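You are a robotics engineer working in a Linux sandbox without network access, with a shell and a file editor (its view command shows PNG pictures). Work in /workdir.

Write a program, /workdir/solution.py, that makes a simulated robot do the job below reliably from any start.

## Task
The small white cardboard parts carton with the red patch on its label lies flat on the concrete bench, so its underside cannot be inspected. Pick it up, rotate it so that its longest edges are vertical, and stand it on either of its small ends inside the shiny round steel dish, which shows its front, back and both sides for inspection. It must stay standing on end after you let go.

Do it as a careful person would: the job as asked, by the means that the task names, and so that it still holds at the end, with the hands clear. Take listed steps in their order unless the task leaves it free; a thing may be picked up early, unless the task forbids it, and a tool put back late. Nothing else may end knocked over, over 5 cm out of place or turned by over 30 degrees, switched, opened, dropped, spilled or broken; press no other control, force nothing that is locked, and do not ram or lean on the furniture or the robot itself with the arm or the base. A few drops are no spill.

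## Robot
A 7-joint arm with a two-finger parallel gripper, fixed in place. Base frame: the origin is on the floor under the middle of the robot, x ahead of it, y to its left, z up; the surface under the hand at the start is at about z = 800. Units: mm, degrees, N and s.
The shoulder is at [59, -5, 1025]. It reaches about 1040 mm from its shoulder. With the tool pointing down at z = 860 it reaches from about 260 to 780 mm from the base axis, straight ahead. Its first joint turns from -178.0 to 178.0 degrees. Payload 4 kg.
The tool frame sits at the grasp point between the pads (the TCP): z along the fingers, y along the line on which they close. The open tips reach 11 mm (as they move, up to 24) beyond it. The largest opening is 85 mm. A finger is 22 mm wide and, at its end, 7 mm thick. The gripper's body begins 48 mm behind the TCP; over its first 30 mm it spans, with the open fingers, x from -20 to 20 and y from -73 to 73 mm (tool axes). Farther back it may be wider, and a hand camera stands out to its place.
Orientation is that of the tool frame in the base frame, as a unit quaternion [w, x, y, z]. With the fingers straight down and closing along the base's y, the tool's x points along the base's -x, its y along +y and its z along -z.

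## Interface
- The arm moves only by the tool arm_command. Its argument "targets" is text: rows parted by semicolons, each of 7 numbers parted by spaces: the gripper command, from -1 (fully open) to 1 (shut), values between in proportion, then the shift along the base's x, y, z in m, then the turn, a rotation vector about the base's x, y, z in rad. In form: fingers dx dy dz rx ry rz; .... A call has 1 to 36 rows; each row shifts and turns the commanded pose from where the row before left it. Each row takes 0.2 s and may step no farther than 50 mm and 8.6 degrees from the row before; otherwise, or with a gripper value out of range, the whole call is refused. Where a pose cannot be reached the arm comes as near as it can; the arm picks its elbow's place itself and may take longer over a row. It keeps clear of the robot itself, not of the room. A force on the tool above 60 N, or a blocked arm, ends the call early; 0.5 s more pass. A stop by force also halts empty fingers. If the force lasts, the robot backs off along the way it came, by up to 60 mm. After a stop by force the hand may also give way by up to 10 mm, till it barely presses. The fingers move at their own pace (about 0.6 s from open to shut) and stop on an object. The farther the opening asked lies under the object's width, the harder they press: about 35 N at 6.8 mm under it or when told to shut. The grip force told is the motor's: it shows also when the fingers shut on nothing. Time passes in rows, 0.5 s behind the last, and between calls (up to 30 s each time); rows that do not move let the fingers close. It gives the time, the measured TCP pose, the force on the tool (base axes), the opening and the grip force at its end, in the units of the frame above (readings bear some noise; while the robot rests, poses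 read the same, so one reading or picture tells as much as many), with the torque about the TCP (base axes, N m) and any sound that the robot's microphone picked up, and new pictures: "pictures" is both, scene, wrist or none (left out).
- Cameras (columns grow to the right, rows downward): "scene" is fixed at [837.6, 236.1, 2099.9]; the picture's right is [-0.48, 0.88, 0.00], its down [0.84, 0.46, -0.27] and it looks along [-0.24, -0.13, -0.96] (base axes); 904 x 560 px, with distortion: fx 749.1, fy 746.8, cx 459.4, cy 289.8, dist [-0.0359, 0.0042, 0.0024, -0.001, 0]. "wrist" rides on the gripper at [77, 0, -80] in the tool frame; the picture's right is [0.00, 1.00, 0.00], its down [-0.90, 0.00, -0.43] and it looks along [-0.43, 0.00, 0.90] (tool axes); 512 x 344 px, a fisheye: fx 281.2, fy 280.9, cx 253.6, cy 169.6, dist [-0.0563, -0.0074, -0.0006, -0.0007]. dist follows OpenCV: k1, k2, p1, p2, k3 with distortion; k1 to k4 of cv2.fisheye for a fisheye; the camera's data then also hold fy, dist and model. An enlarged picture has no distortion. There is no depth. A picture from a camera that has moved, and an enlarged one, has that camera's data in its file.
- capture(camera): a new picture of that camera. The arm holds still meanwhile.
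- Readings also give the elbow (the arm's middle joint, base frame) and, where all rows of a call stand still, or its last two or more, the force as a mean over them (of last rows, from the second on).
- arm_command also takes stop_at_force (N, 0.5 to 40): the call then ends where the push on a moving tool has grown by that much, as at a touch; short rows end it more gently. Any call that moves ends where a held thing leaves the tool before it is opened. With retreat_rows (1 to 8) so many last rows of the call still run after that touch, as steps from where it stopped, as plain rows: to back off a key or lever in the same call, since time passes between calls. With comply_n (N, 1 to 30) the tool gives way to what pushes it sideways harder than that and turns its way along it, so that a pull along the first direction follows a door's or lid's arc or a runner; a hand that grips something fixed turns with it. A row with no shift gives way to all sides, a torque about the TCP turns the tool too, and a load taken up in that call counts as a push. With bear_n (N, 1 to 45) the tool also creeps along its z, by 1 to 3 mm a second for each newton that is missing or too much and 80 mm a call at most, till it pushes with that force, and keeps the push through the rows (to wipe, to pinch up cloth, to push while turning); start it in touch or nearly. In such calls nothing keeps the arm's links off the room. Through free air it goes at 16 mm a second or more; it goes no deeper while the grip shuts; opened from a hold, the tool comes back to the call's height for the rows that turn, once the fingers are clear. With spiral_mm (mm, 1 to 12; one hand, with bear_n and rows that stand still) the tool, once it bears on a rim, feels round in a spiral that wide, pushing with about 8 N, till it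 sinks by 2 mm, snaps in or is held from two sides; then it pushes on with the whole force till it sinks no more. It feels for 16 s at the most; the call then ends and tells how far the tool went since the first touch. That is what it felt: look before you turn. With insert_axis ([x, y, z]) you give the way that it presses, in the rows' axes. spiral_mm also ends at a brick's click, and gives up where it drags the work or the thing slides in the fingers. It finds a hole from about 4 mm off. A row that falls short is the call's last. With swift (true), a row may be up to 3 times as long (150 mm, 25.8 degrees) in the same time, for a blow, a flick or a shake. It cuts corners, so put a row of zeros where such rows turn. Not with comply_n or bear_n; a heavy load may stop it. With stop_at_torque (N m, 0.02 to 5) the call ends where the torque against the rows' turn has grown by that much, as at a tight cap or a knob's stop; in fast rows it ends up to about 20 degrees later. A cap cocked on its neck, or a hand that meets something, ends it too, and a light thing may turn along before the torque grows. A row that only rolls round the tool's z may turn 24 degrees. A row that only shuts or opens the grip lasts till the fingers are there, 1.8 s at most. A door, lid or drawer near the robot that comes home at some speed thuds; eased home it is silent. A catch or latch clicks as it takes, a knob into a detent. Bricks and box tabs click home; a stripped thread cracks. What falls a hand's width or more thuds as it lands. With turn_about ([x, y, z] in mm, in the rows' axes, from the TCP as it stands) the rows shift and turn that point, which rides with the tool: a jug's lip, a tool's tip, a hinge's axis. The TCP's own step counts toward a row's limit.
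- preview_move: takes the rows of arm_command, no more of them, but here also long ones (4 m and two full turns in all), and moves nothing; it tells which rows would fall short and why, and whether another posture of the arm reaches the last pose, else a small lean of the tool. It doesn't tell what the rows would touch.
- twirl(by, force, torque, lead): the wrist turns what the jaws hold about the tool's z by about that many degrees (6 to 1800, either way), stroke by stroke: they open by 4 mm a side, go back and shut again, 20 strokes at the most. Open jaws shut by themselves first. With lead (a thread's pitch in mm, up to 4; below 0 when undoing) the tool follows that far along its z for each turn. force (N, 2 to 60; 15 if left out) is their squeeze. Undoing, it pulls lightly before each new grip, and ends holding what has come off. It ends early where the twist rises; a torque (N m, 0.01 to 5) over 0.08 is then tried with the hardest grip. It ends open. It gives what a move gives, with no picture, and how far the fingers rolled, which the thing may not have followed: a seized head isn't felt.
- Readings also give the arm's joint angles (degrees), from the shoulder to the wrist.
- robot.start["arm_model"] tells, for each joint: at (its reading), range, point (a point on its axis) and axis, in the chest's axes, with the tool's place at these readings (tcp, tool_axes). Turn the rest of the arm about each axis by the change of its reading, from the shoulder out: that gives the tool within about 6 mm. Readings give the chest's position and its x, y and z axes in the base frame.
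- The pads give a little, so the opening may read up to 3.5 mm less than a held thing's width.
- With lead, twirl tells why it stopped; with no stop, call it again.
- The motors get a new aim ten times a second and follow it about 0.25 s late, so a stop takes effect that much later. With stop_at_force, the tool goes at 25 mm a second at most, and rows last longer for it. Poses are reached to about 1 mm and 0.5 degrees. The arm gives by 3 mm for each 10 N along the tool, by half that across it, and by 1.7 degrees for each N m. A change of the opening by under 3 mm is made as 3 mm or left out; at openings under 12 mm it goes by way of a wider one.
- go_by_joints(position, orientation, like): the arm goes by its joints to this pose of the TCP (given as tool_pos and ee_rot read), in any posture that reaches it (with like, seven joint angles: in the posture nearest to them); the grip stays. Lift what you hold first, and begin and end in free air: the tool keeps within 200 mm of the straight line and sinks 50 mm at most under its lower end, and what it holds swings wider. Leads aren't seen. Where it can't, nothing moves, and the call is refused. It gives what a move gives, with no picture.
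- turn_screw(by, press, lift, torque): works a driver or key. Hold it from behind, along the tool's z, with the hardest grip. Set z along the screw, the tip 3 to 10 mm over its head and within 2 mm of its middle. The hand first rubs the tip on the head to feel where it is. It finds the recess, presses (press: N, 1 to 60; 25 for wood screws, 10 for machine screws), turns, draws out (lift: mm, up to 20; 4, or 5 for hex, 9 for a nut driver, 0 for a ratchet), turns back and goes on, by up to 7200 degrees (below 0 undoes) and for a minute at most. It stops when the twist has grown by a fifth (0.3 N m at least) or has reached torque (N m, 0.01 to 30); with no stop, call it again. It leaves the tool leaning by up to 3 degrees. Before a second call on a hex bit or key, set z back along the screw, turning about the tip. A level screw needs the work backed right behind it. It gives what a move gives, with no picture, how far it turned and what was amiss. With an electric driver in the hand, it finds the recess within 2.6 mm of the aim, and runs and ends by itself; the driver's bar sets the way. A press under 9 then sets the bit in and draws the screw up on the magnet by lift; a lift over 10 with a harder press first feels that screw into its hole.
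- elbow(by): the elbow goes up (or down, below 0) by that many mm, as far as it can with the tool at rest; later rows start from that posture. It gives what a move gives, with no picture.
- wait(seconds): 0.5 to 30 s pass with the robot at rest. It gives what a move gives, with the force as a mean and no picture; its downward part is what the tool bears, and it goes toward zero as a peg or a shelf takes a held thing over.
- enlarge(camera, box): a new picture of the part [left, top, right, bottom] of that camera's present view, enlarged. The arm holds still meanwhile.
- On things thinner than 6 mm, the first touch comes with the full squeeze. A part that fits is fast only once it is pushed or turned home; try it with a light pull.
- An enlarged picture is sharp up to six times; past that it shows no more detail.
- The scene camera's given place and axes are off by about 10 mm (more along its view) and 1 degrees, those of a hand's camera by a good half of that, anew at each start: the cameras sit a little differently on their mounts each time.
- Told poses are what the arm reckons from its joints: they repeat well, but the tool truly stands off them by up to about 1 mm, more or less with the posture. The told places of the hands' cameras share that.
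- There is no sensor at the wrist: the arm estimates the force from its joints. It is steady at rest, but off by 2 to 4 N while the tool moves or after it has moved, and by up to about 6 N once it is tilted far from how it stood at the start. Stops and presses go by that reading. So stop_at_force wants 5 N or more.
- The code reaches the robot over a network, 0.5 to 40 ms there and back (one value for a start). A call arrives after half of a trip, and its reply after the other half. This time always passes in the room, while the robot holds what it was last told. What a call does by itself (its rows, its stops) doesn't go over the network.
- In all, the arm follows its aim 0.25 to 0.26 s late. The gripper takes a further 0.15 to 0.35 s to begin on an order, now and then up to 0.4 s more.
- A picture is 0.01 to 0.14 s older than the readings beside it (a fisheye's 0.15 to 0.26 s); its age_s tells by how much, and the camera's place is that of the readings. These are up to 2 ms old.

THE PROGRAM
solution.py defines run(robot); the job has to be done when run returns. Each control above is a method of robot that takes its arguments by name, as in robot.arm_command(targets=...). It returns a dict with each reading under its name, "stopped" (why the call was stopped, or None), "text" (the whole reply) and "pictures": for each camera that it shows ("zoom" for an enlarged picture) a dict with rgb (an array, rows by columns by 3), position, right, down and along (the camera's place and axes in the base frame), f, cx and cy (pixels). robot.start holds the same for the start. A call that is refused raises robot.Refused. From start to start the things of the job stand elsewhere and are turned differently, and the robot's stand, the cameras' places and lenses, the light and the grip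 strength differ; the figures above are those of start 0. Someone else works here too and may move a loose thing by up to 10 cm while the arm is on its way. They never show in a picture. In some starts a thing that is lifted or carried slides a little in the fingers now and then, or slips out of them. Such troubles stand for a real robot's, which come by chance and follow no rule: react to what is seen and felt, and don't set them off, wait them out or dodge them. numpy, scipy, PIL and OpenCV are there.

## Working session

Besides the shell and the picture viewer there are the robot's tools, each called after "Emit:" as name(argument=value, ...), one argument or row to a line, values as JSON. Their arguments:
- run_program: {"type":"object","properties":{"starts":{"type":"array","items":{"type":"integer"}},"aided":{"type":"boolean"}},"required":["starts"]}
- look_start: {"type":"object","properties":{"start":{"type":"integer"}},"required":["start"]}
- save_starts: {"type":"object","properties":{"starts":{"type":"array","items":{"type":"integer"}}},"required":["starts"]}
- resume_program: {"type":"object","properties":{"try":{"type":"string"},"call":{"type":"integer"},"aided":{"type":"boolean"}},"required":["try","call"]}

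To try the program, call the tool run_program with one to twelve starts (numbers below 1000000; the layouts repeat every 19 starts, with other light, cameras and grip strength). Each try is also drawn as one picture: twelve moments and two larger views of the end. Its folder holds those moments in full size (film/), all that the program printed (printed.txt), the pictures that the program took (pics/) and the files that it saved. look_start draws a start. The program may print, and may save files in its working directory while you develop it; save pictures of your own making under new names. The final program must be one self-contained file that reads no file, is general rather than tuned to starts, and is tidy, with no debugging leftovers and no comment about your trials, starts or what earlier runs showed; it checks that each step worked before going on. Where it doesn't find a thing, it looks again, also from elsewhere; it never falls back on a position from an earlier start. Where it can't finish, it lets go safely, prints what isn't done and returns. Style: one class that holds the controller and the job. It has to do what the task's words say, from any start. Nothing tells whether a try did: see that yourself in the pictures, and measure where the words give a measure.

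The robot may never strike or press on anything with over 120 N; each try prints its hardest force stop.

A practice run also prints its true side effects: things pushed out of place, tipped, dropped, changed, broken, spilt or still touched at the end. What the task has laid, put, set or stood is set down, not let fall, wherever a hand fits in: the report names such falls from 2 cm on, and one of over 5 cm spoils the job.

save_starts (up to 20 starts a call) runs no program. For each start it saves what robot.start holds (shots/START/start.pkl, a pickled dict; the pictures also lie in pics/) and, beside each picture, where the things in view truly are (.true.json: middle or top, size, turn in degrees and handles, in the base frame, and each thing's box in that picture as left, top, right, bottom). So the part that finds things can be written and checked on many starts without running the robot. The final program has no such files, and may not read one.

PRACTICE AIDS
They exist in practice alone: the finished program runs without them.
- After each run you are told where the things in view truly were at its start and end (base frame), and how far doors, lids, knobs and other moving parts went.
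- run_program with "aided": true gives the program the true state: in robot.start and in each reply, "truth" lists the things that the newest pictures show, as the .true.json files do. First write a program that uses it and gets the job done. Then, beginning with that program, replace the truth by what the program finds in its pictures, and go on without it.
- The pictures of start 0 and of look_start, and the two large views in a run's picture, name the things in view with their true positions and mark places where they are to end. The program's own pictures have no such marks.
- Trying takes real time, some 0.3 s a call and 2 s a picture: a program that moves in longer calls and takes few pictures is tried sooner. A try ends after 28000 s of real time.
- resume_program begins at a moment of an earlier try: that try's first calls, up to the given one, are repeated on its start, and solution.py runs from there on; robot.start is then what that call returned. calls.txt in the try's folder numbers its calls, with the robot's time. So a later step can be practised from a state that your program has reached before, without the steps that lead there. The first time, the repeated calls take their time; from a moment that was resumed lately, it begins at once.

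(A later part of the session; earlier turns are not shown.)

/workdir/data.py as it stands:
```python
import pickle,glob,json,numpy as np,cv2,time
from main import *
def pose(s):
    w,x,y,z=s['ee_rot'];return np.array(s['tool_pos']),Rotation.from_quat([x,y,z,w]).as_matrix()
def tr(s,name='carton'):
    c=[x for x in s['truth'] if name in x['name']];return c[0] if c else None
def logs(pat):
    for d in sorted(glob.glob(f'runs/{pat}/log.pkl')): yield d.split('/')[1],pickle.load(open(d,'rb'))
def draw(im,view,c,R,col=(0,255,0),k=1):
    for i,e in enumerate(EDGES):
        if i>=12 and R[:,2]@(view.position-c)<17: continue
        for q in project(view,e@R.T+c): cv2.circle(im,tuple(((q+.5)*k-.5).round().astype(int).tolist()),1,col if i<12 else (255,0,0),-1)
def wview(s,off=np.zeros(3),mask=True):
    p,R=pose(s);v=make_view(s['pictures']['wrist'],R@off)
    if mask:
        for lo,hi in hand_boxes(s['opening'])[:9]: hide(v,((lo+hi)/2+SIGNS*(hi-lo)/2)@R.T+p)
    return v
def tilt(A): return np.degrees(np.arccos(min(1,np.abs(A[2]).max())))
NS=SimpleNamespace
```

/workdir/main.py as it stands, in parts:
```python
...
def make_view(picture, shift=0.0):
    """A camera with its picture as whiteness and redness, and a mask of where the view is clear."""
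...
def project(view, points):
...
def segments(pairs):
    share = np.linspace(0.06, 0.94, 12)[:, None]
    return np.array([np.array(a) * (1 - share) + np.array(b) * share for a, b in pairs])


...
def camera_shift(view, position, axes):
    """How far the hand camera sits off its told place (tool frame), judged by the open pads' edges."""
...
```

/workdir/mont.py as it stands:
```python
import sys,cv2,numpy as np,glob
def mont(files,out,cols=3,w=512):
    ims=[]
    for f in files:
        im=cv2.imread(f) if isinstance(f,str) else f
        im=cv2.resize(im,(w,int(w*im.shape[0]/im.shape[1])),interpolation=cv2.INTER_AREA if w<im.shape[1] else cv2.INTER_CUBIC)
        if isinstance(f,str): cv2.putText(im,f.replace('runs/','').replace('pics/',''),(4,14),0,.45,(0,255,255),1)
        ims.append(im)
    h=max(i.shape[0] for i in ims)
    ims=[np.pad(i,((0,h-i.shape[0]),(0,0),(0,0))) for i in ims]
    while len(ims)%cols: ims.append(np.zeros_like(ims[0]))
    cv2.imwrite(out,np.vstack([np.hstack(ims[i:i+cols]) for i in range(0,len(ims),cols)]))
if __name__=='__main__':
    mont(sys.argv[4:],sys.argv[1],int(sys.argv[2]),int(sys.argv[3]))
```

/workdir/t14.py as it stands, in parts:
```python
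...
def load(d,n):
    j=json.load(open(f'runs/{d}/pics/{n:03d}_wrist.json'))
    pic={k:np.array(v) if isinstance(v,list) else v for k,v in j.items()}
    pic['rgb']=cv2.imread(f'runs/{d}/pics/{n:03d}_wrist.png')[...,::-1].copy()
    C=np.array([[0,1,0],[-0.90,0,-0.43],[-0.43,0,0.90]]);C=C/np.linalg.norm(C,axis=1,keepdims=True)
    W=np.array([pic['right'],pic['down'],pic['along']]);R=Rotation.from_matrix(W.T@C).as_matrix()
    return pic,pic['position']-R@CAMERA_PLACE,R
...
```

Emit:
run_program(
  starts=[392,393,394,395,396,397,398,399,400,401],
  aided=true,
)

```text
start 392: the program ran to its end; ended at 39 s after 26 calls; force stops 0; side effects: none; picture: runs/024_start392/film.png
truly, at the start (base frame, mm): white parts carton middle [724.0, 136.0, 817.0], turned -57.0 degrees; parts dish top [819.0, -65.0, 814.0], turned -91.0 degrees
truly, at the end (base frame, mm): white parts carton middle [819.0, -67.0, 864.0], turned -72.0 degrees; parts dish top [819.0, -65.0, 814.0], turned -91.0 degrees; steel parts dish middle [819.0, -65.0, 821.0], turned -91.0 degrees; petrol bottle middle [932.0, 179.0, 843.0], turned 149.0 degrees; scouring pad middle [1120.0, -170.0, 805.0]; paint brush middle [1080.0, -310.0, 808.0], turned 5.0 degrees
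Done: the carton stands on end in the dish.

start 393: the program ran to its end; ended at 100 s after 62 calls; force stops 0; side effects: none; picture: runs/024_start393/film.png
truly, at the start (base frame, mm): white parts carton middle [791.0, 327.0, 817.0], turned -39.0 degrees; parts dish top [704.0, -276.0, 814.0], turned 93.0 degrees
truly, at the end (base frame, mm): white parts carton middle [699.0, -275.0, 864.0], turned 72.0 degrees; parts dish top [704.0, -276.0, 814.0], turned 93.0 degrees; steel parts dish middle [704.0, -276.0, 821.0], turned 93.0 degrees
Setback: the carton is not in the fingers.
Done: the carton stands on end in the dish.

start 394: the program ran to its end; ended at 122 s after 75 calls; force stops 0; side effects: none; picture: runs/024_start394/film.png
truly, at the start (base frame, mm): white parts carton middle [580.0, 154.0, 817.0], turned 75.0 degrees; parts dish top [768.0, -181.0, 814.0], turned 170.0 degrees; steel parts dish middle [768.0, -181.0, 821.0], turned 170.0 degrees
truly, at the end (base frame, mm): white parts carton middle [766.0, -182.0, 864.0], turned 5.0 degrees; parts dish top [768.0, -181.0, 814.0], turned 170.0 degrees; steel parts dish middle [768.0, -181.0, 821.0], turned 170.0 degrees; paint brush middle [1030.0, -260.0, 808.0], turned 5.0 degrees; scouring pad middle [1070.0, -120.0, 805.0]
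Setback: the carton is not in the fingers.
Setback: the carton is not in the fingers.
Setback: the carton is not in the fingers.
Done: the carton stands on end in the dish.

start 395: the program ran to its end; ended at 80 s after 57 calls; force stops 0; side effects: none; picture: runs/024_start395/film.png
truly, at the start (base frame, mm): white parts carton middle [461.0, 218.0, 817.0], turned 55.0 degrees; parts dish top [754.0, -233.0, 814.0], turned 31.0 degrees
truly, at the end (base frame, mm): white parts carton middle [749.0, -233.0, 864.0], turned 36.0 degrees; parts dish top [754.0, -233.0, 814.0], turned 31.0 degrees; steel parts dish middle [754.0, -233.0, 821.0], turned 31.0 degrees; paint brush middle [1030.0, -260.0, 808.0], turned 5.0 degrees
Setback: the carton is not in the fingers.
Done: the carton stands on end in the dish.

start 396: the program ran to its end; ended at 68 s after 40 calls; force stops 0; side effects: none; picture: runs/024_start396/film.png
truly, at the start (base frame, mm): white parts carton middle [504.0, 266.0, 817.0], turned 163.0 degrees; parts dish top [694.0, 73.0, 814.0], turned 126.0 degrees; steel parts dish middle [694.0, 73.0, 821.0], turned 126.0 degrees
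truly, at the end (base frame, mm): white parts carton middle [692.0, 73.0, 864.0], turned -46.0 degrees; parts dish top [694.0, 73.0, 814.0], turned 126.0 degrees; steel parts dish middle [694.0, 73.0, 821.0], turned 126.0 degrees; petrol bottle middle [932.0, 229.0, 843.0], turned 149.0 degrees
Setback: the carton is not in the fingers.
Done: the carton stands on end in the dish.

start 397: the program ran to its end; ended at 59 s after 36 calls; force stops 0; side effects: none; picture: runs/024_start397/film.png
truly, at the start (base frame, mm): white parts carton middle [665.0, 100.0, 817.0], turned -136.0 degrees; parts dish top [677.0, -68.0, 814.0], turned 154.0 degrees
truly, at the end (base frame, mm): white parts carton middle [675.0, -69.0, 864.0], turned -20.0 degrees; parts dish top [677.0, -68.0, 814.0], turned 154.0 degrees; steel parts dish middle [677.0, -68.0, 821.0], turned 154.0 degrees
Done: the carton stands on end in the dish.

start 398: the program ran to its end; ended at 57 s after 33 calls; force stops 0; side effects: none; picture: runs/024_start398/film.png
truly, at the start (base frame, mm): white parts carton middle [623.0, 139.0, 817.0], turned -52.0 degrees; parts dish top [859.0, -33.0, 814.0], turned 102.0 degrees
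truly, at the end (base frame, mm): white parts carton middle [856.0, -36.0, 864.0], turned 99.0 degrees; parts dish top [859.0, -33.0, 814.0], turned 102.0 degrees; steel parts dish middle [859.0, -33.0, 821.0], turned 102.0 degrees; petrol bottle middle [932.0, 229.0, 843.0], turned 149.0 degrees; scouring pad middle [1120.0, -120.0, 805.0]; paint brush middle [1080.0, -260.0, 808.0], turned 5.0 degrees
Done: the carton stands on end in the dish.

start 399: the program ran to its end; ended at 45 s after 29 calls; force stops 0; side effects: none; picture: runs/024_start399/film.png
truly, at the start (base frame, mm): white parts carton middle [751.0, 336.0, 817.0], turned 81.0 degrees; parts dish top [601.0, -84.0, 814.0], turned 51.0 degrees
truly, at the end (base frame, mm): white parts carton middle [598.0, -83.0, 864.0], turned 50.0 degrees; parts dish top [601.0, -84.0, 814.0], turned 51.0 degrees; steel parts dish middle [601.0, -84.0, 821.0], turned 51.0 degrees
Done: the carton stands on end in the dish.

start 400: the program ran to its end; ended at 55 s after 29 calls; force stops 0; side effects: none; picture: runs/024_start400/film.png
truly, at the start (base frame, mm): white parts carton middle [670.0, 196.0, 817.0], turned -179.0 degrees; parts dish top [740.0, -39.0, 814.0], turned 116.0 degrees; steel parts dish middle [740.0, -39.0, 821.0], turned 116.0 degrees
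truly, at the end (base frame, mm): white parts carton middle [737.0, -38.0, 864.0], turned -63.0 degrees; parts dish top [740.0, -39.0, 814.0], turned 116.0 degrees; steel parts dish middle [740.0, -39.0, 821.0], turned 116.0 degrees; petrol bottle middle [882.0, 279.0, 843.0], turned 149.0 degrees; paint brush middle [1030.0, -210.0, 808.0], turned 5.0 degrees; scouring pad middle [1070.0, -70.0, 805.0]
Done: the carton stands on end in the dish.

start 401: the program ran to its end; ended at 114 s after 84 calls; force stops 0; side effects: none; picture: runs/024_start401/film.png
truly, at the start (base frame, mm): white parts carton middle [688.0, 74.0, 817.0], turned -121.0 degrees; parts dish top [702.0, -127.0, 814.0], turned -128.0 degrees
truly, at the end (base frame, mm): white parts carton middle [700.0, -127.0, 864.0], turned 80.0 degrees; parts dish top [702.0, -127.0, 814.0], turned -128.0 degrees; steel parts dish middle [702.0, -127.0, 821.0], turned -128.0 degrees
Setback: the carton is not in the fingers.
Setback: the carton is not in the fingers.
Setback: the carton is not in the fingers.
Setback: the carton is not in the fingers.
Done: the carton stands on end in the dish.
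```

```bash
cd /workdir && grep "^[0-9]* grip" runs/024*/dev.txt | awk '{print substr($1,15,3), "open",$3,"F",$4,"el",$8,"skew",$12}' | paste - - -; grep -h see_held runs/024*/dev.txt | awk '{print $6}' | sort | head -8 | tr '\n' ' '; grep -h "let go" runs/024*/dev.txt | awk '{printf "%s ", $6}'; grep -c "find WW" runs/024*/dev.txt | tr '\n' ' '
```

```text
392 open 60.0 F 44.2 el 45 skew 0	393 open 61.6 F 25.3 el 45 skew 10	393 open 61.6 F 25.0 el 45 skew 10
394 open 60.0 F 39.2 el 39 skew 0	394 open 60.0 F 39.4 el 39 skew 0	394 open 60.0 F 39.5 el 39 skew 0
394 open 60.0 F 39.0 el 39 skew 0	395 open 60.1 F 34.7 el 45 skew 0	395 open 60.1 F 34.9 el 45 skew 0
396 open 60.0 F 43.8 el 45 skew 0	396 open 60.0 F 43.5 el 45 skew 0	397 open 59.8 F 19.8 el 39 skew 0
398 open 60.9 F 35.0 el 32 skew 0	399 open 59.9 F 30.5 el 32 skew 0	400 open 60.1 F 21.0 el 39 skew 0
401 open 60.0 F 24.8 el 45 skew 0	401 open 60.0 F 24.8 el 45 skew 0	401 open 60.0 F 24.5 el 32 skew 0
401 open 60.0 F 24.4 el 32 skew 0	401 open 60.0 F 24.9 el 50 skew 0	
q0.43 q0.49 q0.50 q0.51 q0.52 q0.52 q0.53 q0.53 813.6 812.4 814.6 813.5 814.5 814.1 814.3 814.3 813.2 813.4 runs/024_start392/dev.txt:0 runs/024_start393/dev.txt:0 runs/024_start394/dev.txt:1 runs/024_start395/dev.txt:1 runs/024_start396/dev.txt:0 runs/024_start397/dev.txt:0 runs/024_start398/dev.txt:1 runs/024_start399/dev.txt:1 runs/024_start400/dev.txt:1 runs/024_start401/dev.txt:0 
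```

```bash
cd /workdir && cp main.py solution.py && cp main.py main_v3.py
```

```text
(no output)
```

Emit:
run_program(
  starts=[1024,1025,1026,1027,1028,1029,1030,1031,1032,1033,1034,1035],
)

```text
start 1024: the program ran to its end; ended at 40 s after 26 calls; force stops 0; side effects: none; picture: runs/025_start1024/film.png
truly, at the start (base frame, mm): white parts carton middle [665.0, 100.0, 817.0], turned -136.0 degrees; parts dish top [677.0, -68.0, 814.0], turned 154.0 degrees
truly, at the end (base frame, mm): white parts carton middle [674.0, -68.0, 864.0], turned -16.0 degrees; parts dish top [677.0, -68.0, 814.0], turned 154.0 degrees; steel parts dish middle [677.0, -68.0, 821.0], turned 154.0 degrees
Done: the carton stands on end in the dish.

start 1025: the program ran to its end; ended at 39 s after 26 calls; force stops 0; side effects: none; picture: runs/025_start1025/film.png
truly, at the start (base frame, mm): white parts carton middle [623.0, 139.0, 817.0], turned -52.0 degrees; parts dish top [859.0, -33.0, 814.0], turned 102.0 degrees
truly, at the end (base frame, mm): white parts carton middle [857.0, -35.0, 864.0], turned 104.0 degrees; parts dish top [859.0, -33.0, 814.0], turned 102.0 degrees; steel parts dish middle [859.0, -33.0, 821.0], turned 102.0 degrees; petrol bottle middle [932.0, 229.0, 843.0], turned 149.0 degrees; scouring pad middle [1120.0, -120.0, 805.0]; paint brush middle [1080.0, -260.0, 808.0], turned 5.0 degrees
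Done: the carton stands on end in the dish.

start 1026: the program ran to its end; ended at 41 s after 26 calls; force stops 0; side effects: none; picture: runs/025_start1026/film.png
truly, at the start (base frame, mm): white parts carton middle [751.0, 336.0, 817.0], turned 81.0 degrees; parts dish top [601.0, -84.0, 814.0], turned 51.0 degrees
truly, at the end (base frame, mm): white parts carton middle [602.0, -86.0, 864.0], turned 120.0 degrees; parts dish top [601.0, -84.0, 814.0], turned 51.0 degrees; steel parts dish middle [601.0, -84.0, 821.0], turned 51.0 degrees
Done: the carton stands on end in the dish.

start 1027: the program ran to its end; ended at 48 s after 26 calls; force stops 0; side effects: none; picture: runs/025_start1027/film.png
truly, at the start (base frame, mm): white parts carton middle [670.0, 196.0, 817.0], turned -179.0 degrees; parts dish top [740.0, -39.0, 814.0], turned 116.0 degrees
truly, at the end (base frame, mm): white parts carton middle [738.0, -40.0, 864.0], turned -54.0 degrees; parts dish top [740.0, -39.0, 814.0], turned 116.0 degrees; steel parts dish middle [740.0, -39.0, 821.0], turned 116.0 degrees; petrol bottle middle [882.0, 279.0, 843.0], turned 149.0 degrees; paint brush middle [1030.0, -210.0, 808.0], turned 5.0 degrees; scouring pad middle [1070.0, -70.0, 805.0]
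Done: the carton stands on end in the dish.

start 1028: the program ran to its end; ended at 41 s after 26 calls; force stops 0; side effects: none; picture: runs/025_start1028/film.png
truly, at the start (base frame, mm): white parts carton middle [688.0, 74.0, 817.0], turned -121.0 degrees; parts dish top [702.0, -127.0, 814.0], turned -128.0 degrees
truly, at the end (base frame, mm): white parts carton middle [702.0, -129.0, 864.0], turned 60.0 degrees; parts dish top [702.0, -127.0, 814.0], turned -128.0 degrees; steel parts dish middle [702.0, -127.0, 821.0], turned -128.0 degrees
Done: the carton stands on end in the dish.

start 1029: the program ran to its end; ended at 47 s after 26 calls; force stops 0; side effects: none; picture: runs/025_start1029/film.png
truly, at the start (base frame, mm): white parts carton middle [660.0, 2.0, 817.0], turned 57.0 degrees; parts dish top [548.0, -335.0, 814.0], turned 8.0 degrees; paint brush middle [390.0, -530.0, 808.0], turned -85.0 degrees; steel parts dish middle [548.0, -335.0, 821.0], turned 8.0 degrees; engine degreaser bottle trigger middle [384.0, -738.0, 1025.0], turned to -0.0 degrees (shut 0.0, open 20.0); engine degreaser bottle middle [350.0, -750.0, 935.0], turned -160.0 degrees; scouring pad middle [530.0, -570.0, 805.0]
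truly, at the end (base frame, mm): white parts carton middle [546.0, -332.0, 864.0], turned 5.0 degrees; parts dish top [548.0, -335.0, 814.0], turned 8.0 degrees; steel parts dish middle [548.0, -335.0, 821.0], turned 8.0 degrees; paint brush middle [390.0, -530.0, 808.0], turned -85.0 degrees; scouring pad middle [530.0, -570.0, 805.0]; petrol bottle middle [879.0, -382.0, 843.0], turned 59.0 degrees; engine degreaser bottle trigger middle [384.0, -738.0, 1025.0], turned to -0.0 degrees (shut 0.0, open 20.0); wire brush middle [650.0, -650.0, 820.0], turned -98.0 degrees
truly, parts that move: engine degreaser bottle trigger turns from 0 (shut) to 20 (open) degrees: -0 at the start, -0 to -0 on the way, -0 at the end
Done: the carton stands on end in the dish.

start 1030: the program ran to its end; ended at 48 s after 34 calls; force stops 0; side effects: none; picture: runs/025_start1030/film.png
truly, at the start (base frame, mm): white parts carton middle [759.0, 219.0, 817.0], turned 60.0 degrees; parts dish top [893.0, -50.0, 814.0], turned -90.0 degrees
truly, at the end (base frame, mm): white parts carton middle [890.0, -52.0, 864.0], turned -52.0 degrees; parts dish top [893.0, -50.0, 814.0], turned -90.0 degrees; steel parts dish middle [893.0, -50.0, 821.0], turned -90.0 degrees; petrol bottle middle [982.0, 229.0, 843.0], turned 149.0 degrees; scouring pad middle [1170.0, -120.0, 805.0]; paint brush middle [1130.0, -260.0, 808.0], turned 5.0 degrees
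Done: the carton stands on end in the dish.

start 1031: the program ran to its end; ended at 63 s after 41 calls; force stops 0; side effects: none; picture: runs/025_start1031/film.png
truly, at the start (base frame, mm): white parts carton middle [680.0, 48.0, 817.0], turned 169.0 degrees; parts dish top [695.0, -325.0, 814.0], turned 125.0 degrees
truly, at the end (base frame, mm): white parts carton middle [691.0, -326.0, 864.0], turned -65.0 degrees; parts dish top [695.0, -325.0, 814.0], turned 125.0 degrees; steel parts dish middle [695.0, -325.0, 821.0], turned 125.0 degrees
Setback: the carton is not in the fingers.
Done: the carton stands on end in the dish.

start 1032: the program ran to its end; ended at 50 s after 26 calls; force stops 0; side effects: none; picture: runs/025_start1032/film.png
truly, at the start (base frame, mm): white parts carton middle [545.0, 170.0, 817.0], turned -42.0 degrees; parts dish top [702.0, -170.0, 814.0], turned 85.0 degrees; steel parts dish middle [702.0, -170.0, 821.0], turned 85.0 degrees
truly, at the end (base frame, mm): white parts carton middle [699.0, -169.0, 864.0], turned 86.0 degrees; parts dish top [702.0, -170.0, 814.0], turned 85.0 degrees; steel parts dish middle [702.0, -170.0, 821.0], turned 85.0 degrees
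Done: the carton stands on end in the dish.

start 1033: the program ran to its end; ended at 114 s after 71 calls; force stops 0; side effects: none; picture: runs/025_start1033/film.png
truly, at the start (base frame, mm): white parts carton middle [573.0, 312.0, 817.0], turned 26.0 degrees; parts dish top [626.0, -32.0, 814.0], turned -78.0 degrees; steel parts dish middle [626.0, -32.0, 821.0], turned -78.0 degrees
truly, at the end (base frame, mm): white parts carton middle [623.0, -33.0, 864.0], turned 137.0 degrees; parts dish top [626.0, -32.0, 814.0], turned -78.0 degrees; steel parts dish middle [626.0, -32.0, 821.0], turned -78.0 degrees
Trying another grip: the arm fell 18 mm short (stopped in row 2: the force on the tool changed by as much as was asked; the commanded pose now lies on the row's line, as far along as the tool got).
Setback: the carton is not in the fingers.
Setback: the carton is not in the fingers.
Done: the carton stands on end in the dish.

start 1034: the program ran to its end; ended at 98 s after 70 calls; force stops 0; side effects: none; picture: runs/025_start1034/film.png
truly, at the start (base frame, mm): white parts carton middle [689.0, 80.0, 817.0], turned -176.0 degrees; parts dish top [748.0, -262.0, 814.0], turned 84.0 degrees
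truly, at the end (base frame, mm): white parts carton middle [747.0, -261.0, 864.0], turned -66.0 degrees; parts dish top [748.0, -262.0, 814.0], turned 84.0 degrees; steel parts dish middle [748.0, -262.0, 821.0], turned 84.0 degrees
Setback: the carton is not in the fingers.
Setback: the carton is not in the fingers.
Setback: the carton is not in the fingers.
Done: the carton stands on end in the dish.

start 1035: the program ran to its end; ended at 49 s after 26 calls; force stops 0; side effects: none; picture: runs/025_start1035/film.png
truly, at the start (base frame, mm): white parts carton middle [660.0, 13.0, 817.0], turned 141.0 degrees; parts dish top [641.0, -272.0, 814.0], turned -93.0 degrees; steel parts dish middle [641.0, -272.0, 821.0], turned -93.0 degrees
truly, at the end (base frame, mm): white parts carton middle [641.0, -269.0, 864.0], turned 105.0 degrees; parts dish top [641.0, -272.0, 814.0], turned -93.0 degrees; steel parts dish middle [641.0, -272.0, 821.0], turned -93.0 degrees
Done: the carton stands on end in the dish.
```

Emit:
run_program(
  starts=[1036,1037,1038,1039,1040,1041,1042,1043,1044,1045,1046,1047],
)

```text
start 1036: the program ran to its end; ended at 40 s after 26 calls; force stops 0; side effects: none; picture: runs/026_start1036/film.png
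truly, at the start (base frame, mm): white parts carton middle [662.0, 51.0, 817.0], turned 151.0 degrees; parts dish top [662.0, -313.0, 814.0], turned 20.0 degrees; steel parts dish middle [662.0, -313.0, 821.0], turned 20.0 degrees
truly, at the end (base frame, mm): white parts carton middle [660.0, -310.0, 864.0], turned -163.0 degrees; parts dish top [662.0, -313.0, 814.0], turned 20.0 degrees; steel parts dish middle [662.0, -313.0, 821.0], turned 20.0 degrees
Done: the carton stands on end in the dish.

start 1037: the program ran to its end; ended at 47 s after 26 calls; force stops 0; side effects: none; picture: runs/026_start1037/film.png
truly, at the start (base frame, mm): white parts carton middle [648.0, 232.0, 817.0], turned 94.0 degrees; parts dish top [585.0, -136.0, 814.0], turned 70.0 degrees; steel parts dish middle [585.0, -136.0, 821.0], turned 70.0 degrees
truly, at the end (base frame, mm): white parts carton middle [581.0, -137.0, 864.0], turned 68.0 degrees; parts dish top [585.0, -136.0, 814.0], turned 70.0 degrees; steel parts dish middle [585.0, -136.0, 821.0], turned 70.0 degrees
Done: the carton stands on end in the dish.

start 1038: the program ran to its end; ended at 51 s after 29 calls; force stops 0; side effects: none; picture: runs/026_start1038/film.png
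truly, at the start (base frame, mm): white parts carton middle [724.0, 136.0, 817.0], turned -57.0 degrees; parts dish top [819.0, -65.0, 814.0], turned -91.0 degrees
truly, at the end (base frame, mm): white parts carton middle [820.0, -67.0, 864.0], turned -94.0 degrees; parts dish top [819.0, -65.0, 814.0], turned -91.0 degrees; steel parts dish middle [819.0, -65.0, 821.0], turned -91.0 degrees; petrol bottle middle [932.0, 179.0, 843.0], turned 149.0 degrees; scouring pad middle [1120.0, -170.0, 805.0]; paint brush middle [1080.0, -310.0, 808.0], turned 5.0 degrees
Done: the carton stands on end in the dish.

start 1039: the program ran to its end; ended at 58 s after 31 calls; force stops 0; side effects: none; picture: runs/026_start1039/film.png
truly, at the start (base frame, mm): white parts carton middle [791.0, 327.0, 817.0], turned -39.0 degrees; parts dish top [704.0, -276.0, 814.0], turned 93.0 degrees
truly, at the end (base frame, mm): white parts carton middle [702.0, -275.0, 864.0], turned 95.0 degrees; parts dish top [704.0, -276.0, 814.0], turned 93.0 degrees; steel parts dish middle [704.0, -276.0, 821.0], turned 93.0 degrees
Done: the carton stands on end in the dish.

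start 1040: the program ran to its end; ended at 56 s after 37 calls; force stops 0; side effects: none; picture: runs/026_start1040/film.png
truly, at the start (base frame, mm): white parts carton middle [580.0, 154.0, 817.0], turned 75.0 degrees; parts dish top [768.0, -181.0, 814.0], turned 170.0 degrees; steel parts dish middle [768.0, -181.0, 821.0], turned 170.0 degrees
truly, at the end (base frame, mm): white parts carton middle [766.0, -180.0, 864.0], turned -168.0 degrees; parts dish top [768.0, -181.0, 814.0], turned 170.0 degrees; steel parts dish middle [768.0, -181.0, 821.0], turned 170.0 degrees; paint brush middle [1030.0, -260.0, 808.0], turned 5.0 degrees; scouring pad middle [1070.0, -120.0, 805.0]
Trying another grip: the arm fell 24 mm short (stopped in row 2: the force on the tool changed by as much as was asked; the commanded pose now lies on the row's line, as far along as the tool got).
Done: the carton stands on end in the dish.

start 1041: the program ran to its end; ended at 43 s after 26 calls; force stops 0; side effects: none; picture: runs/026_start1041/film.png
truly, at the start (base frame, mm): white parts carton middle [461.0, 218.0, 817.0], turned 55.0 degrees; parts dish top [754.0, -233.0, 814.0], turned 31.0 degrees
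truly, at the end (base frame, mm): white parts carton middle [751.0, -234.0, 864.0], turned 43.0 degrees; parts dish top [754.0, -233.0, 814.0], turned 31.0 degrees; steel parts dish middle [754.0, -233.0, 821.0], turned 31.0 degrees; paint brush middle [1030.0, -260.0, 808.0], turned 5.0 degrees
Done: the carton stands on end in the dish.

start 1042: the program ran to its end; ended at 219 s after 150 calls; force stops 0; side effects: none; picture: runs/026_start1042/film.png
truly, at the start (base frame, mm): white parts carton middle [504.0, 266.0, 817.0], turned 163.0 degrees; parts dish top [694.0, 73.0, 814.0], turned 126.0 degrees
truly, at the end (base frame, mm): white parts carton middle [695.0, 72.0, 864.0], turned -37.0 degrees; parts dish top [694.0, 73.0, 814.0], turned 126.0 degrees; steel parts dish middle [694.0, 73.0, 821.0], turned 126.0 degrees; petrol bottle middle [932.0, 229.0, 843.0], turned 149.0 degrees
Setback: the carton is not in the fingers.
Setback: the carton is not in the fingers.
Setback: the carton is not in the fingers.
Setback: the carton is not in the fingers.
Done: the carton stands on end in the dish.

start 1043: the program ran to its end; ended at 55 s after 33 calls; force stops 0; side effects: none; picture: runs/026_start1043/film.png
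truly, at the start (base frame, mm): white parts carton middle [665.0, 100.0, 817.0], turned -136.0 degrees; parts dish top [677.0, -68.0, 814.0], turned 154.0 degrees; steel parts dish middle [677.0, -68.0, 821.0], turned 154.0 degrees
truly, at the end (base frame, mm): white parts carton middle [674.0, -69.0, 864.0], turned -25.0 degrees; parts dish top [677.0, -68.0, 814.0], turned 154.0 degrees; steel parts dish middle [677.0, -68.0, 821.0], turned 154.0 degrees
Done: the carton stands on end in the dish.

start 1044: the program ran to its end; ended at 62 s after 43 calls; force stops 0; side effects: none; picture: runs/026_start1044/film.png
truly, at the start (base frame, mm): white parts carton middle [623.0, 139.0, 817.0], turned -52.0 degrees; parts dish top [859.0, -33.0, 814.0], turned 102.0 degrees
truly, at the end (base frame, mm): white parts carton middle [859.0, -36.0, 864.0], turned 114.0 degrees; parts dish top [859.0, -33.0, 814.0], turned 102.0 degrees; steel parts dish middle [859.0, -33.0, 821.0], turned 102.0 degrees; petrol bottle middle [932.0, 229.0, 843.0], turned 149.0 degrees; scouring pad middle [1120.0, -120.0, 805.0]; paint brush middle [1080.0, -260.0, 808.0], turned 5.0 degrees
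Setback: the carton is not in the fingers.
Done: the carton stands on end in the dish.

start 1045: the program ran to its end; ended at 48 s after 26 calls; force stops 0; side effects: none; picture: runs/026_start1045/film.png
truly, at the start (base frame, mm): white parts carton middle [751.0, 336.0, 817.0], turned 81.0 degrees; parts dish top [601.0, -84.0, 814.0], turned 51.0 degrees; steel parts dish middle [601.0, -84.0, 821.0], turned 51.0 degrees
truly, at the end (base frame, mm): white parts carton middle [601.0, -85.0, 864.0], turned 70.0 degrees; parts dish top [601.0, -84.0, 814.0], turned 51.0 degrees; steel parts dish middle [601.0, -84.0, 821.0], turned 51.0 degrees
Done: the carton stands on end in the dish.

start 1046: the program ran to its end; ended at 41 s after 26 calls; force stops 0; side effects: none; picture: runs/026_start1046/film.png
truly, at the start (base frame, mm): white parts carton middle [670.0, 196.0, 817.0], turned -179.0 degrees; parts dish top [740.0, -39.0, 814.0], turned 116.0 degrees; steel parts dish middle [740.0, -39.0, 821.0], turned 116.0 degrees
truly, at the end (base frame, mm): white parts carton middle [737.0, -39.0, 864.0], turned -61.0 degrees; parts dish top [740.0, -39.0, 814.0], turned 116.0 degrees; steel parts dish middle [740.0, -39.0, 821.0], turned 116.0 degrees; petrol bottle middle [882.0, 279.0, 843.0], turned 149.0 degrees; paint brush middle [1030.0, -210.0, 808.0], turned 5.0 degrees; scouring pad middle [1070.0, -70.0, 805.0]
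Done: the carton stands on end in the dish.

start 1047: the program ran to its end; ended at 47 s after 26 calls; force stops 0; side effects: none; picture: runs/026_start1047/film.png
truly, at the start (base frame, mm): white parts carton middle [688.0, 74.0, 817.0], turned -121.0 degrees; parts dish top [702.0, -127.0, 814.0], turned -128.0 degrees
truly, at the end (base frame, mm): white parts carton middle [700.0, -127.0, 864.0], turned 106.0 degrees; parts dish top [702.0, -127.0, 814.0], turned -128.0 degrees; steel parts dish middle [702.0, -127.0, 821.0], turned -128.0 degrees
Done: the carton stands on end in the dish.
```

View /workdir/runs/026_start1042/film.png

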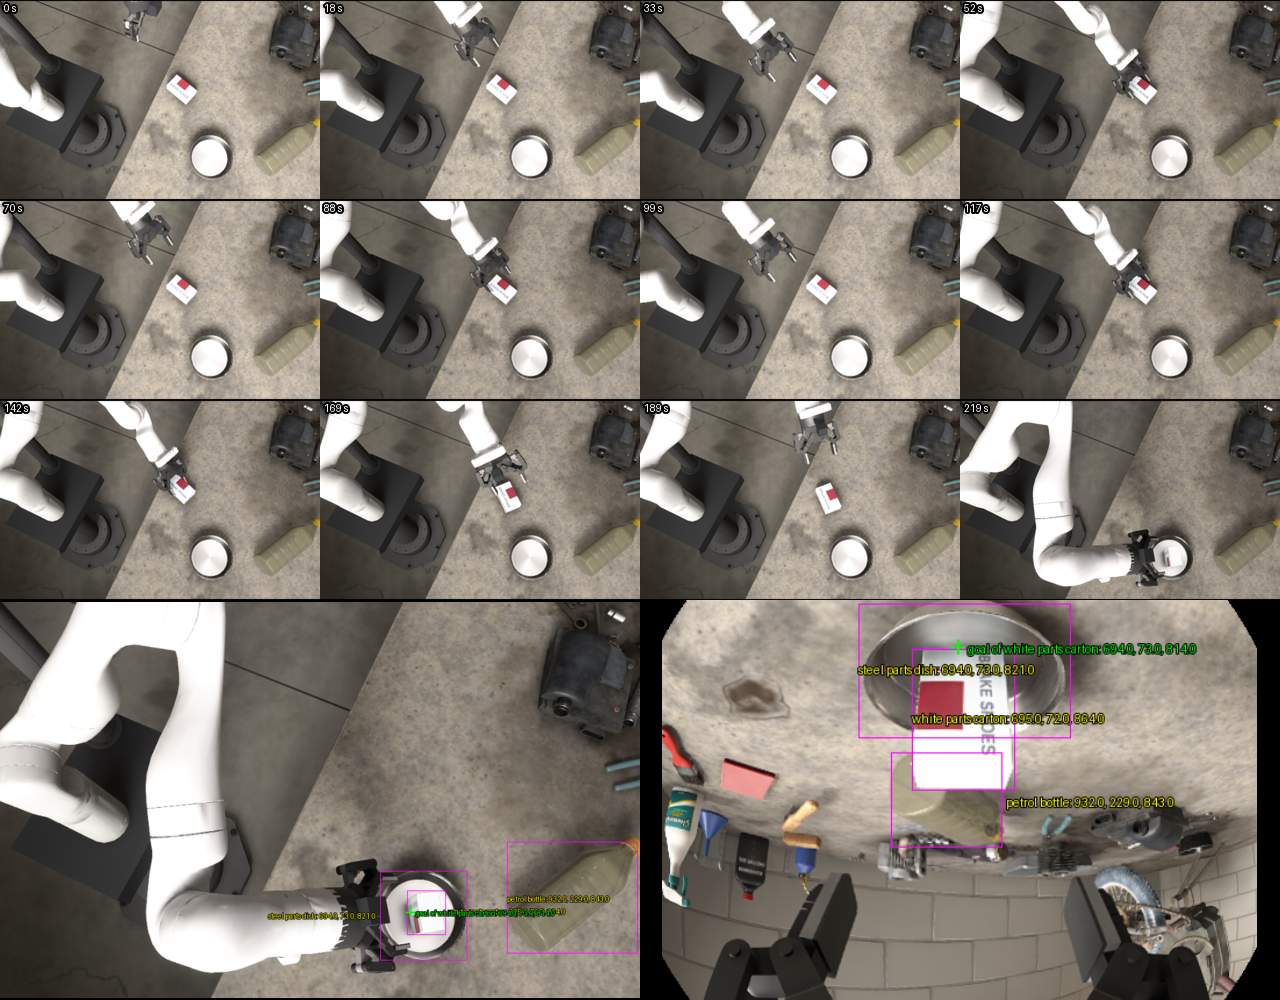

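```bash
cd /workdir && python mont.py pics/m.png 6 300 $(ls runs/026_start1042/pics/*_wrist.png | tail -n +2) && ls runs/026_start1042/pics/*.png | wc -l; ls runs/025_start1033/pics/*_wrist.png | head -6; ls runs/026_start1040/pics/*_wrist.png | head -6; python mont.py pics/m2.png 4 400 $(ls runs/025_start1033/pics/*_wrist.png | sed -n 2,5p) $(ls runs/026_start1040/pics/*_wrist.png | sed -n 2,5p)
```

```text
49
runs/025_start1033/pics/000_wrist.png
runs/025_start1033/pics/005_wrist.png
runs/025_start1033/pics/008_wrist.png
runs/025_start1033/pics/017_wrist.png
runs/025_start1033/pics/021_wrist.png
runs/025_start1033/pics/025_wrist.png
runs/026_start1040/pics/000_wrist.png
runs/026_start1040/pics/005_wrist.png
runs/026_start1040/pics/008_wrist.png
runs/026_start1040/pics/017_wrist.png
runs/026_start1040/pics/021_wrist.png
runs/026_start1040/pics/025_wrist.png
```

View /workdir/pics/m.png

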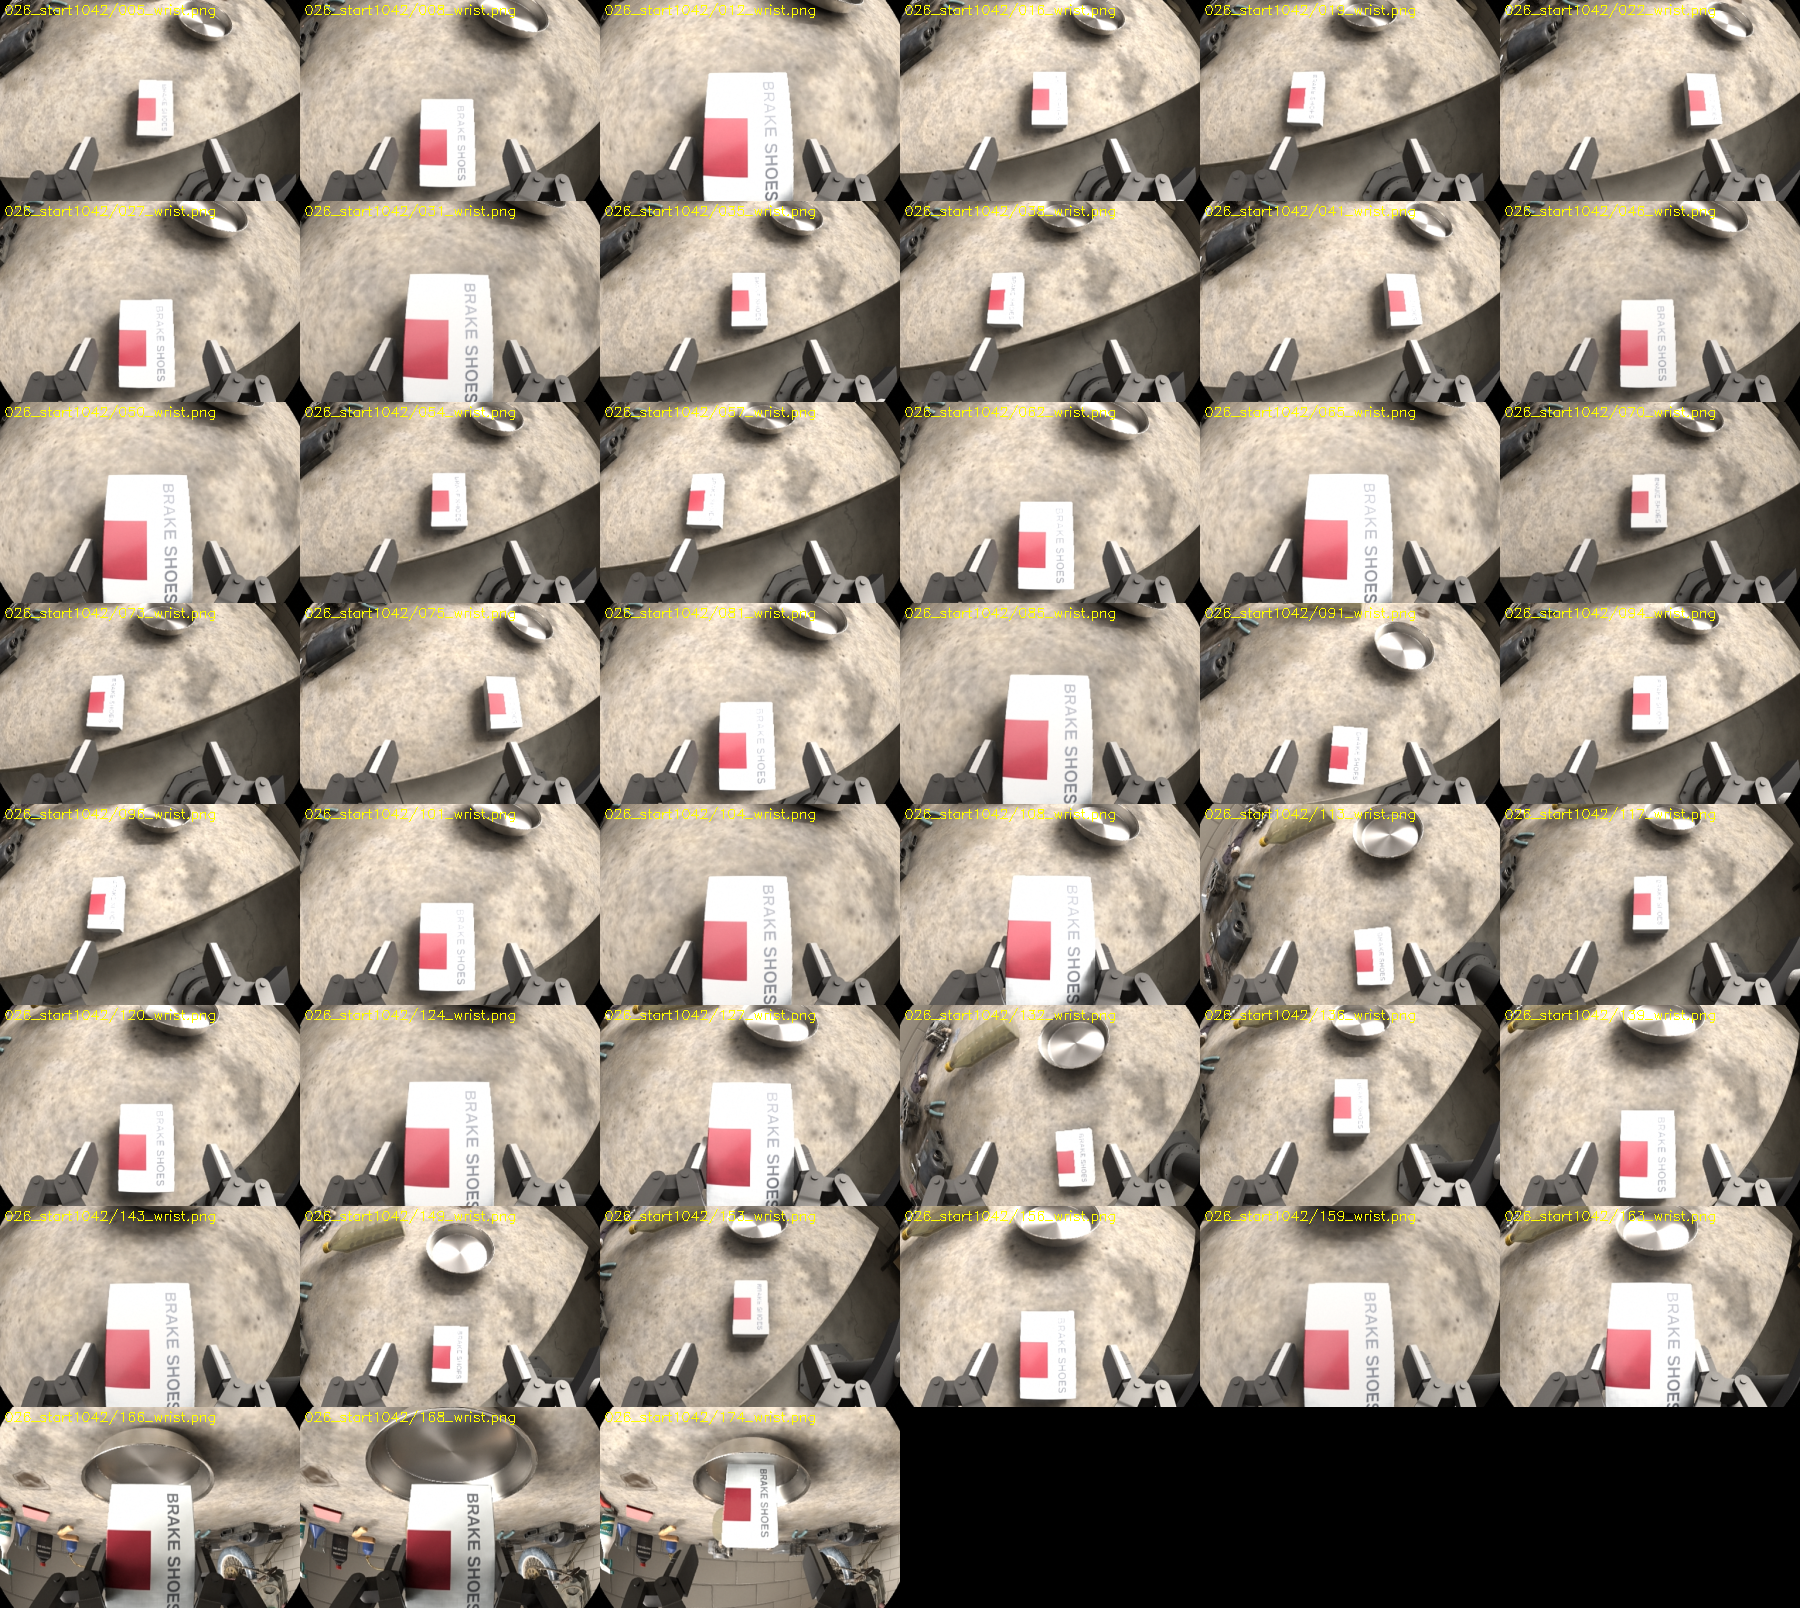

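View /workdir/pics/m2.png

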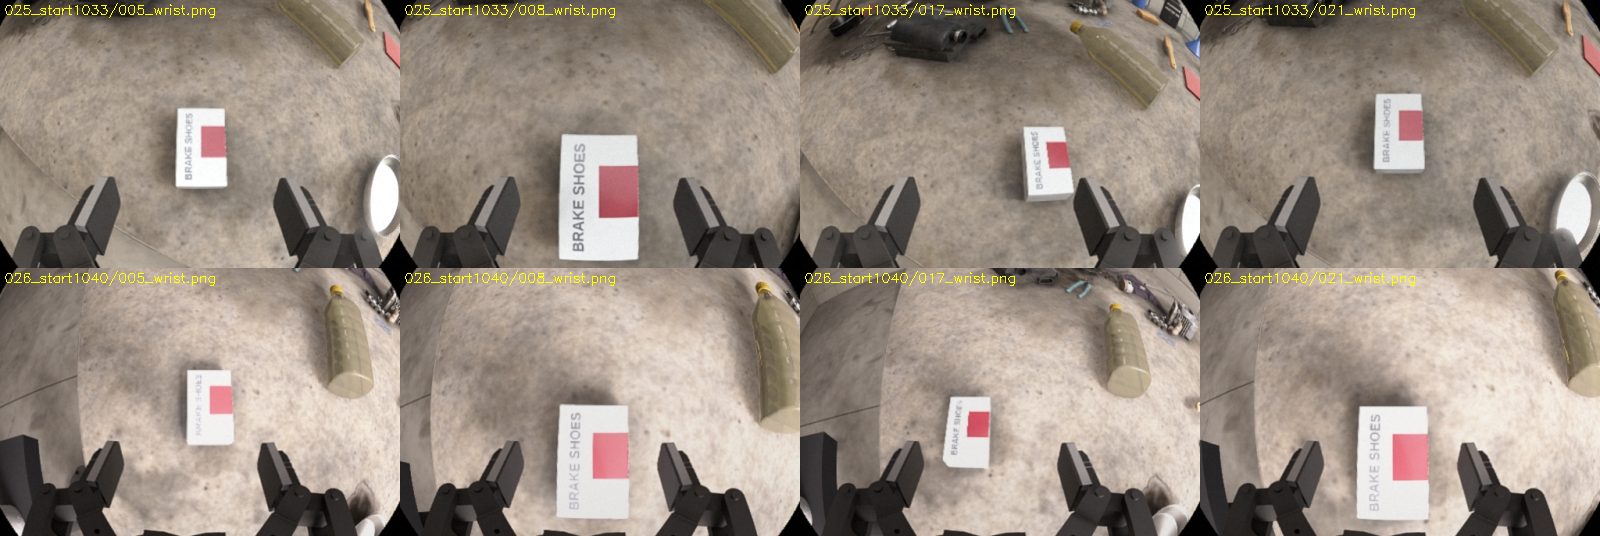

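```bash
cd /workdir && cat > t19.py <<'EOF'
exec(open('t14.py').read().split("d='021")[0])
d='026_start1042'
ims=[]
for n in (0,5,8,12,16,19,22,27,31,35,50,66,85,104,124,143,159):
    pic,p,R=load(d,n);v=make_view(pic);b,q=camera_shift(v,p,R);print(n,p.round(),b.round(1),round(q,2))
    if n in (0,5,12,104):
        pad = np.array([[(7.7, 42.4, 10.6), (-6.7, 42.4, 10.6)],[(-9.7, 42.4, 6.6), (-9.7, 42.4, -21.4)],[(9.7, 45.1, -21.4), (9.7, 45.1, 9.6)]])
        edges = segments(np.vstack([pad, pad[:, ::-1] * [1, -1, 1]]))
        k=2;im=cv2.resize(pic['rgb'][...,::-1],None,fx=k,fy=k,interpolation=cv2.INTER_CUBIC)
        for q in project(v,(edges-b)@R.T+p).reshape(-1,2): cv2.circle(im,tuple(((q+.5)*k-.5).round().astype(int).tolist()),1,(0,255,0),-1)
        ims.append(im[380:,100:900])
mont(ims,'pics/m.png',2,800)
EOF
python t19.py
```

```text
0 [ 354.  295. 1108.] [ 1.8 -4.6  4.9] 0.47
5 [425. 299. 986.] [ 9.1 -1.2 -1.8] 0.58
8 [488. 269. 897.] [ 8.9 -0.8  0.5] 0.68
12 [493. 269. 826.] [17.7 -4.4 -7.1] 0.65
16 [405. 297. 987.] [11.9 -1.7 -1.3] 0.5
19 [379. 221. 986.] [ 8.7 -0.7  0.9] 0.48
22 [435. 392. 987.] [ 9.  -0.9 -3. ] 0.66
27 [488. 269. 896.] [ 8.9 -0.7  0.8] 0.68
31 [493. 270. 826.] [17.8 -4.4 -7. ] 0.65
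35 [404. 298. 986.] [11.9 -1.7 -1.3] 0.5
50 [493. 269. 826.] [17.1 -4.1 -6.6] 0.64Traceback (most recent call last):
  File "/workdir/t19.py", line 5, in <module>
    pic,p,R=load(d,n);v=make_view(pic);b,q=camera_shift(v,p,R);print(n,p.round(),b.round(1),round(q,2))
            ~~~~^^^^^
  File "<string>", line 4, in load
FileNotFoundError: [Errno 2] No such file or directory: 'runs/026_start1042/pics/066_wrist.json'
```

View /workdir/pics/m.png

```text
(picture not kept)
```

```bash
cd /workdir && sed -i 's/50,66,85,104,124,143,159/50,85,104,124,143,159/' t19.py && python t19.py | tail -5
```

```text
85 [492. 270. 826.] [17.2 -4.2 -6.7] 0.64
104 [488. 273. 826.] [17.1 -4.2 -6.4] 0.66
124 [511. 263. 826.] [18.8 -5.  -8.5] 0.67
143 [531. 255. 827.] [19.7 -5.5 -9.5] 0.63
159 [535. 250. 826.] [18.7 -5.  -8.2] 0.62
```

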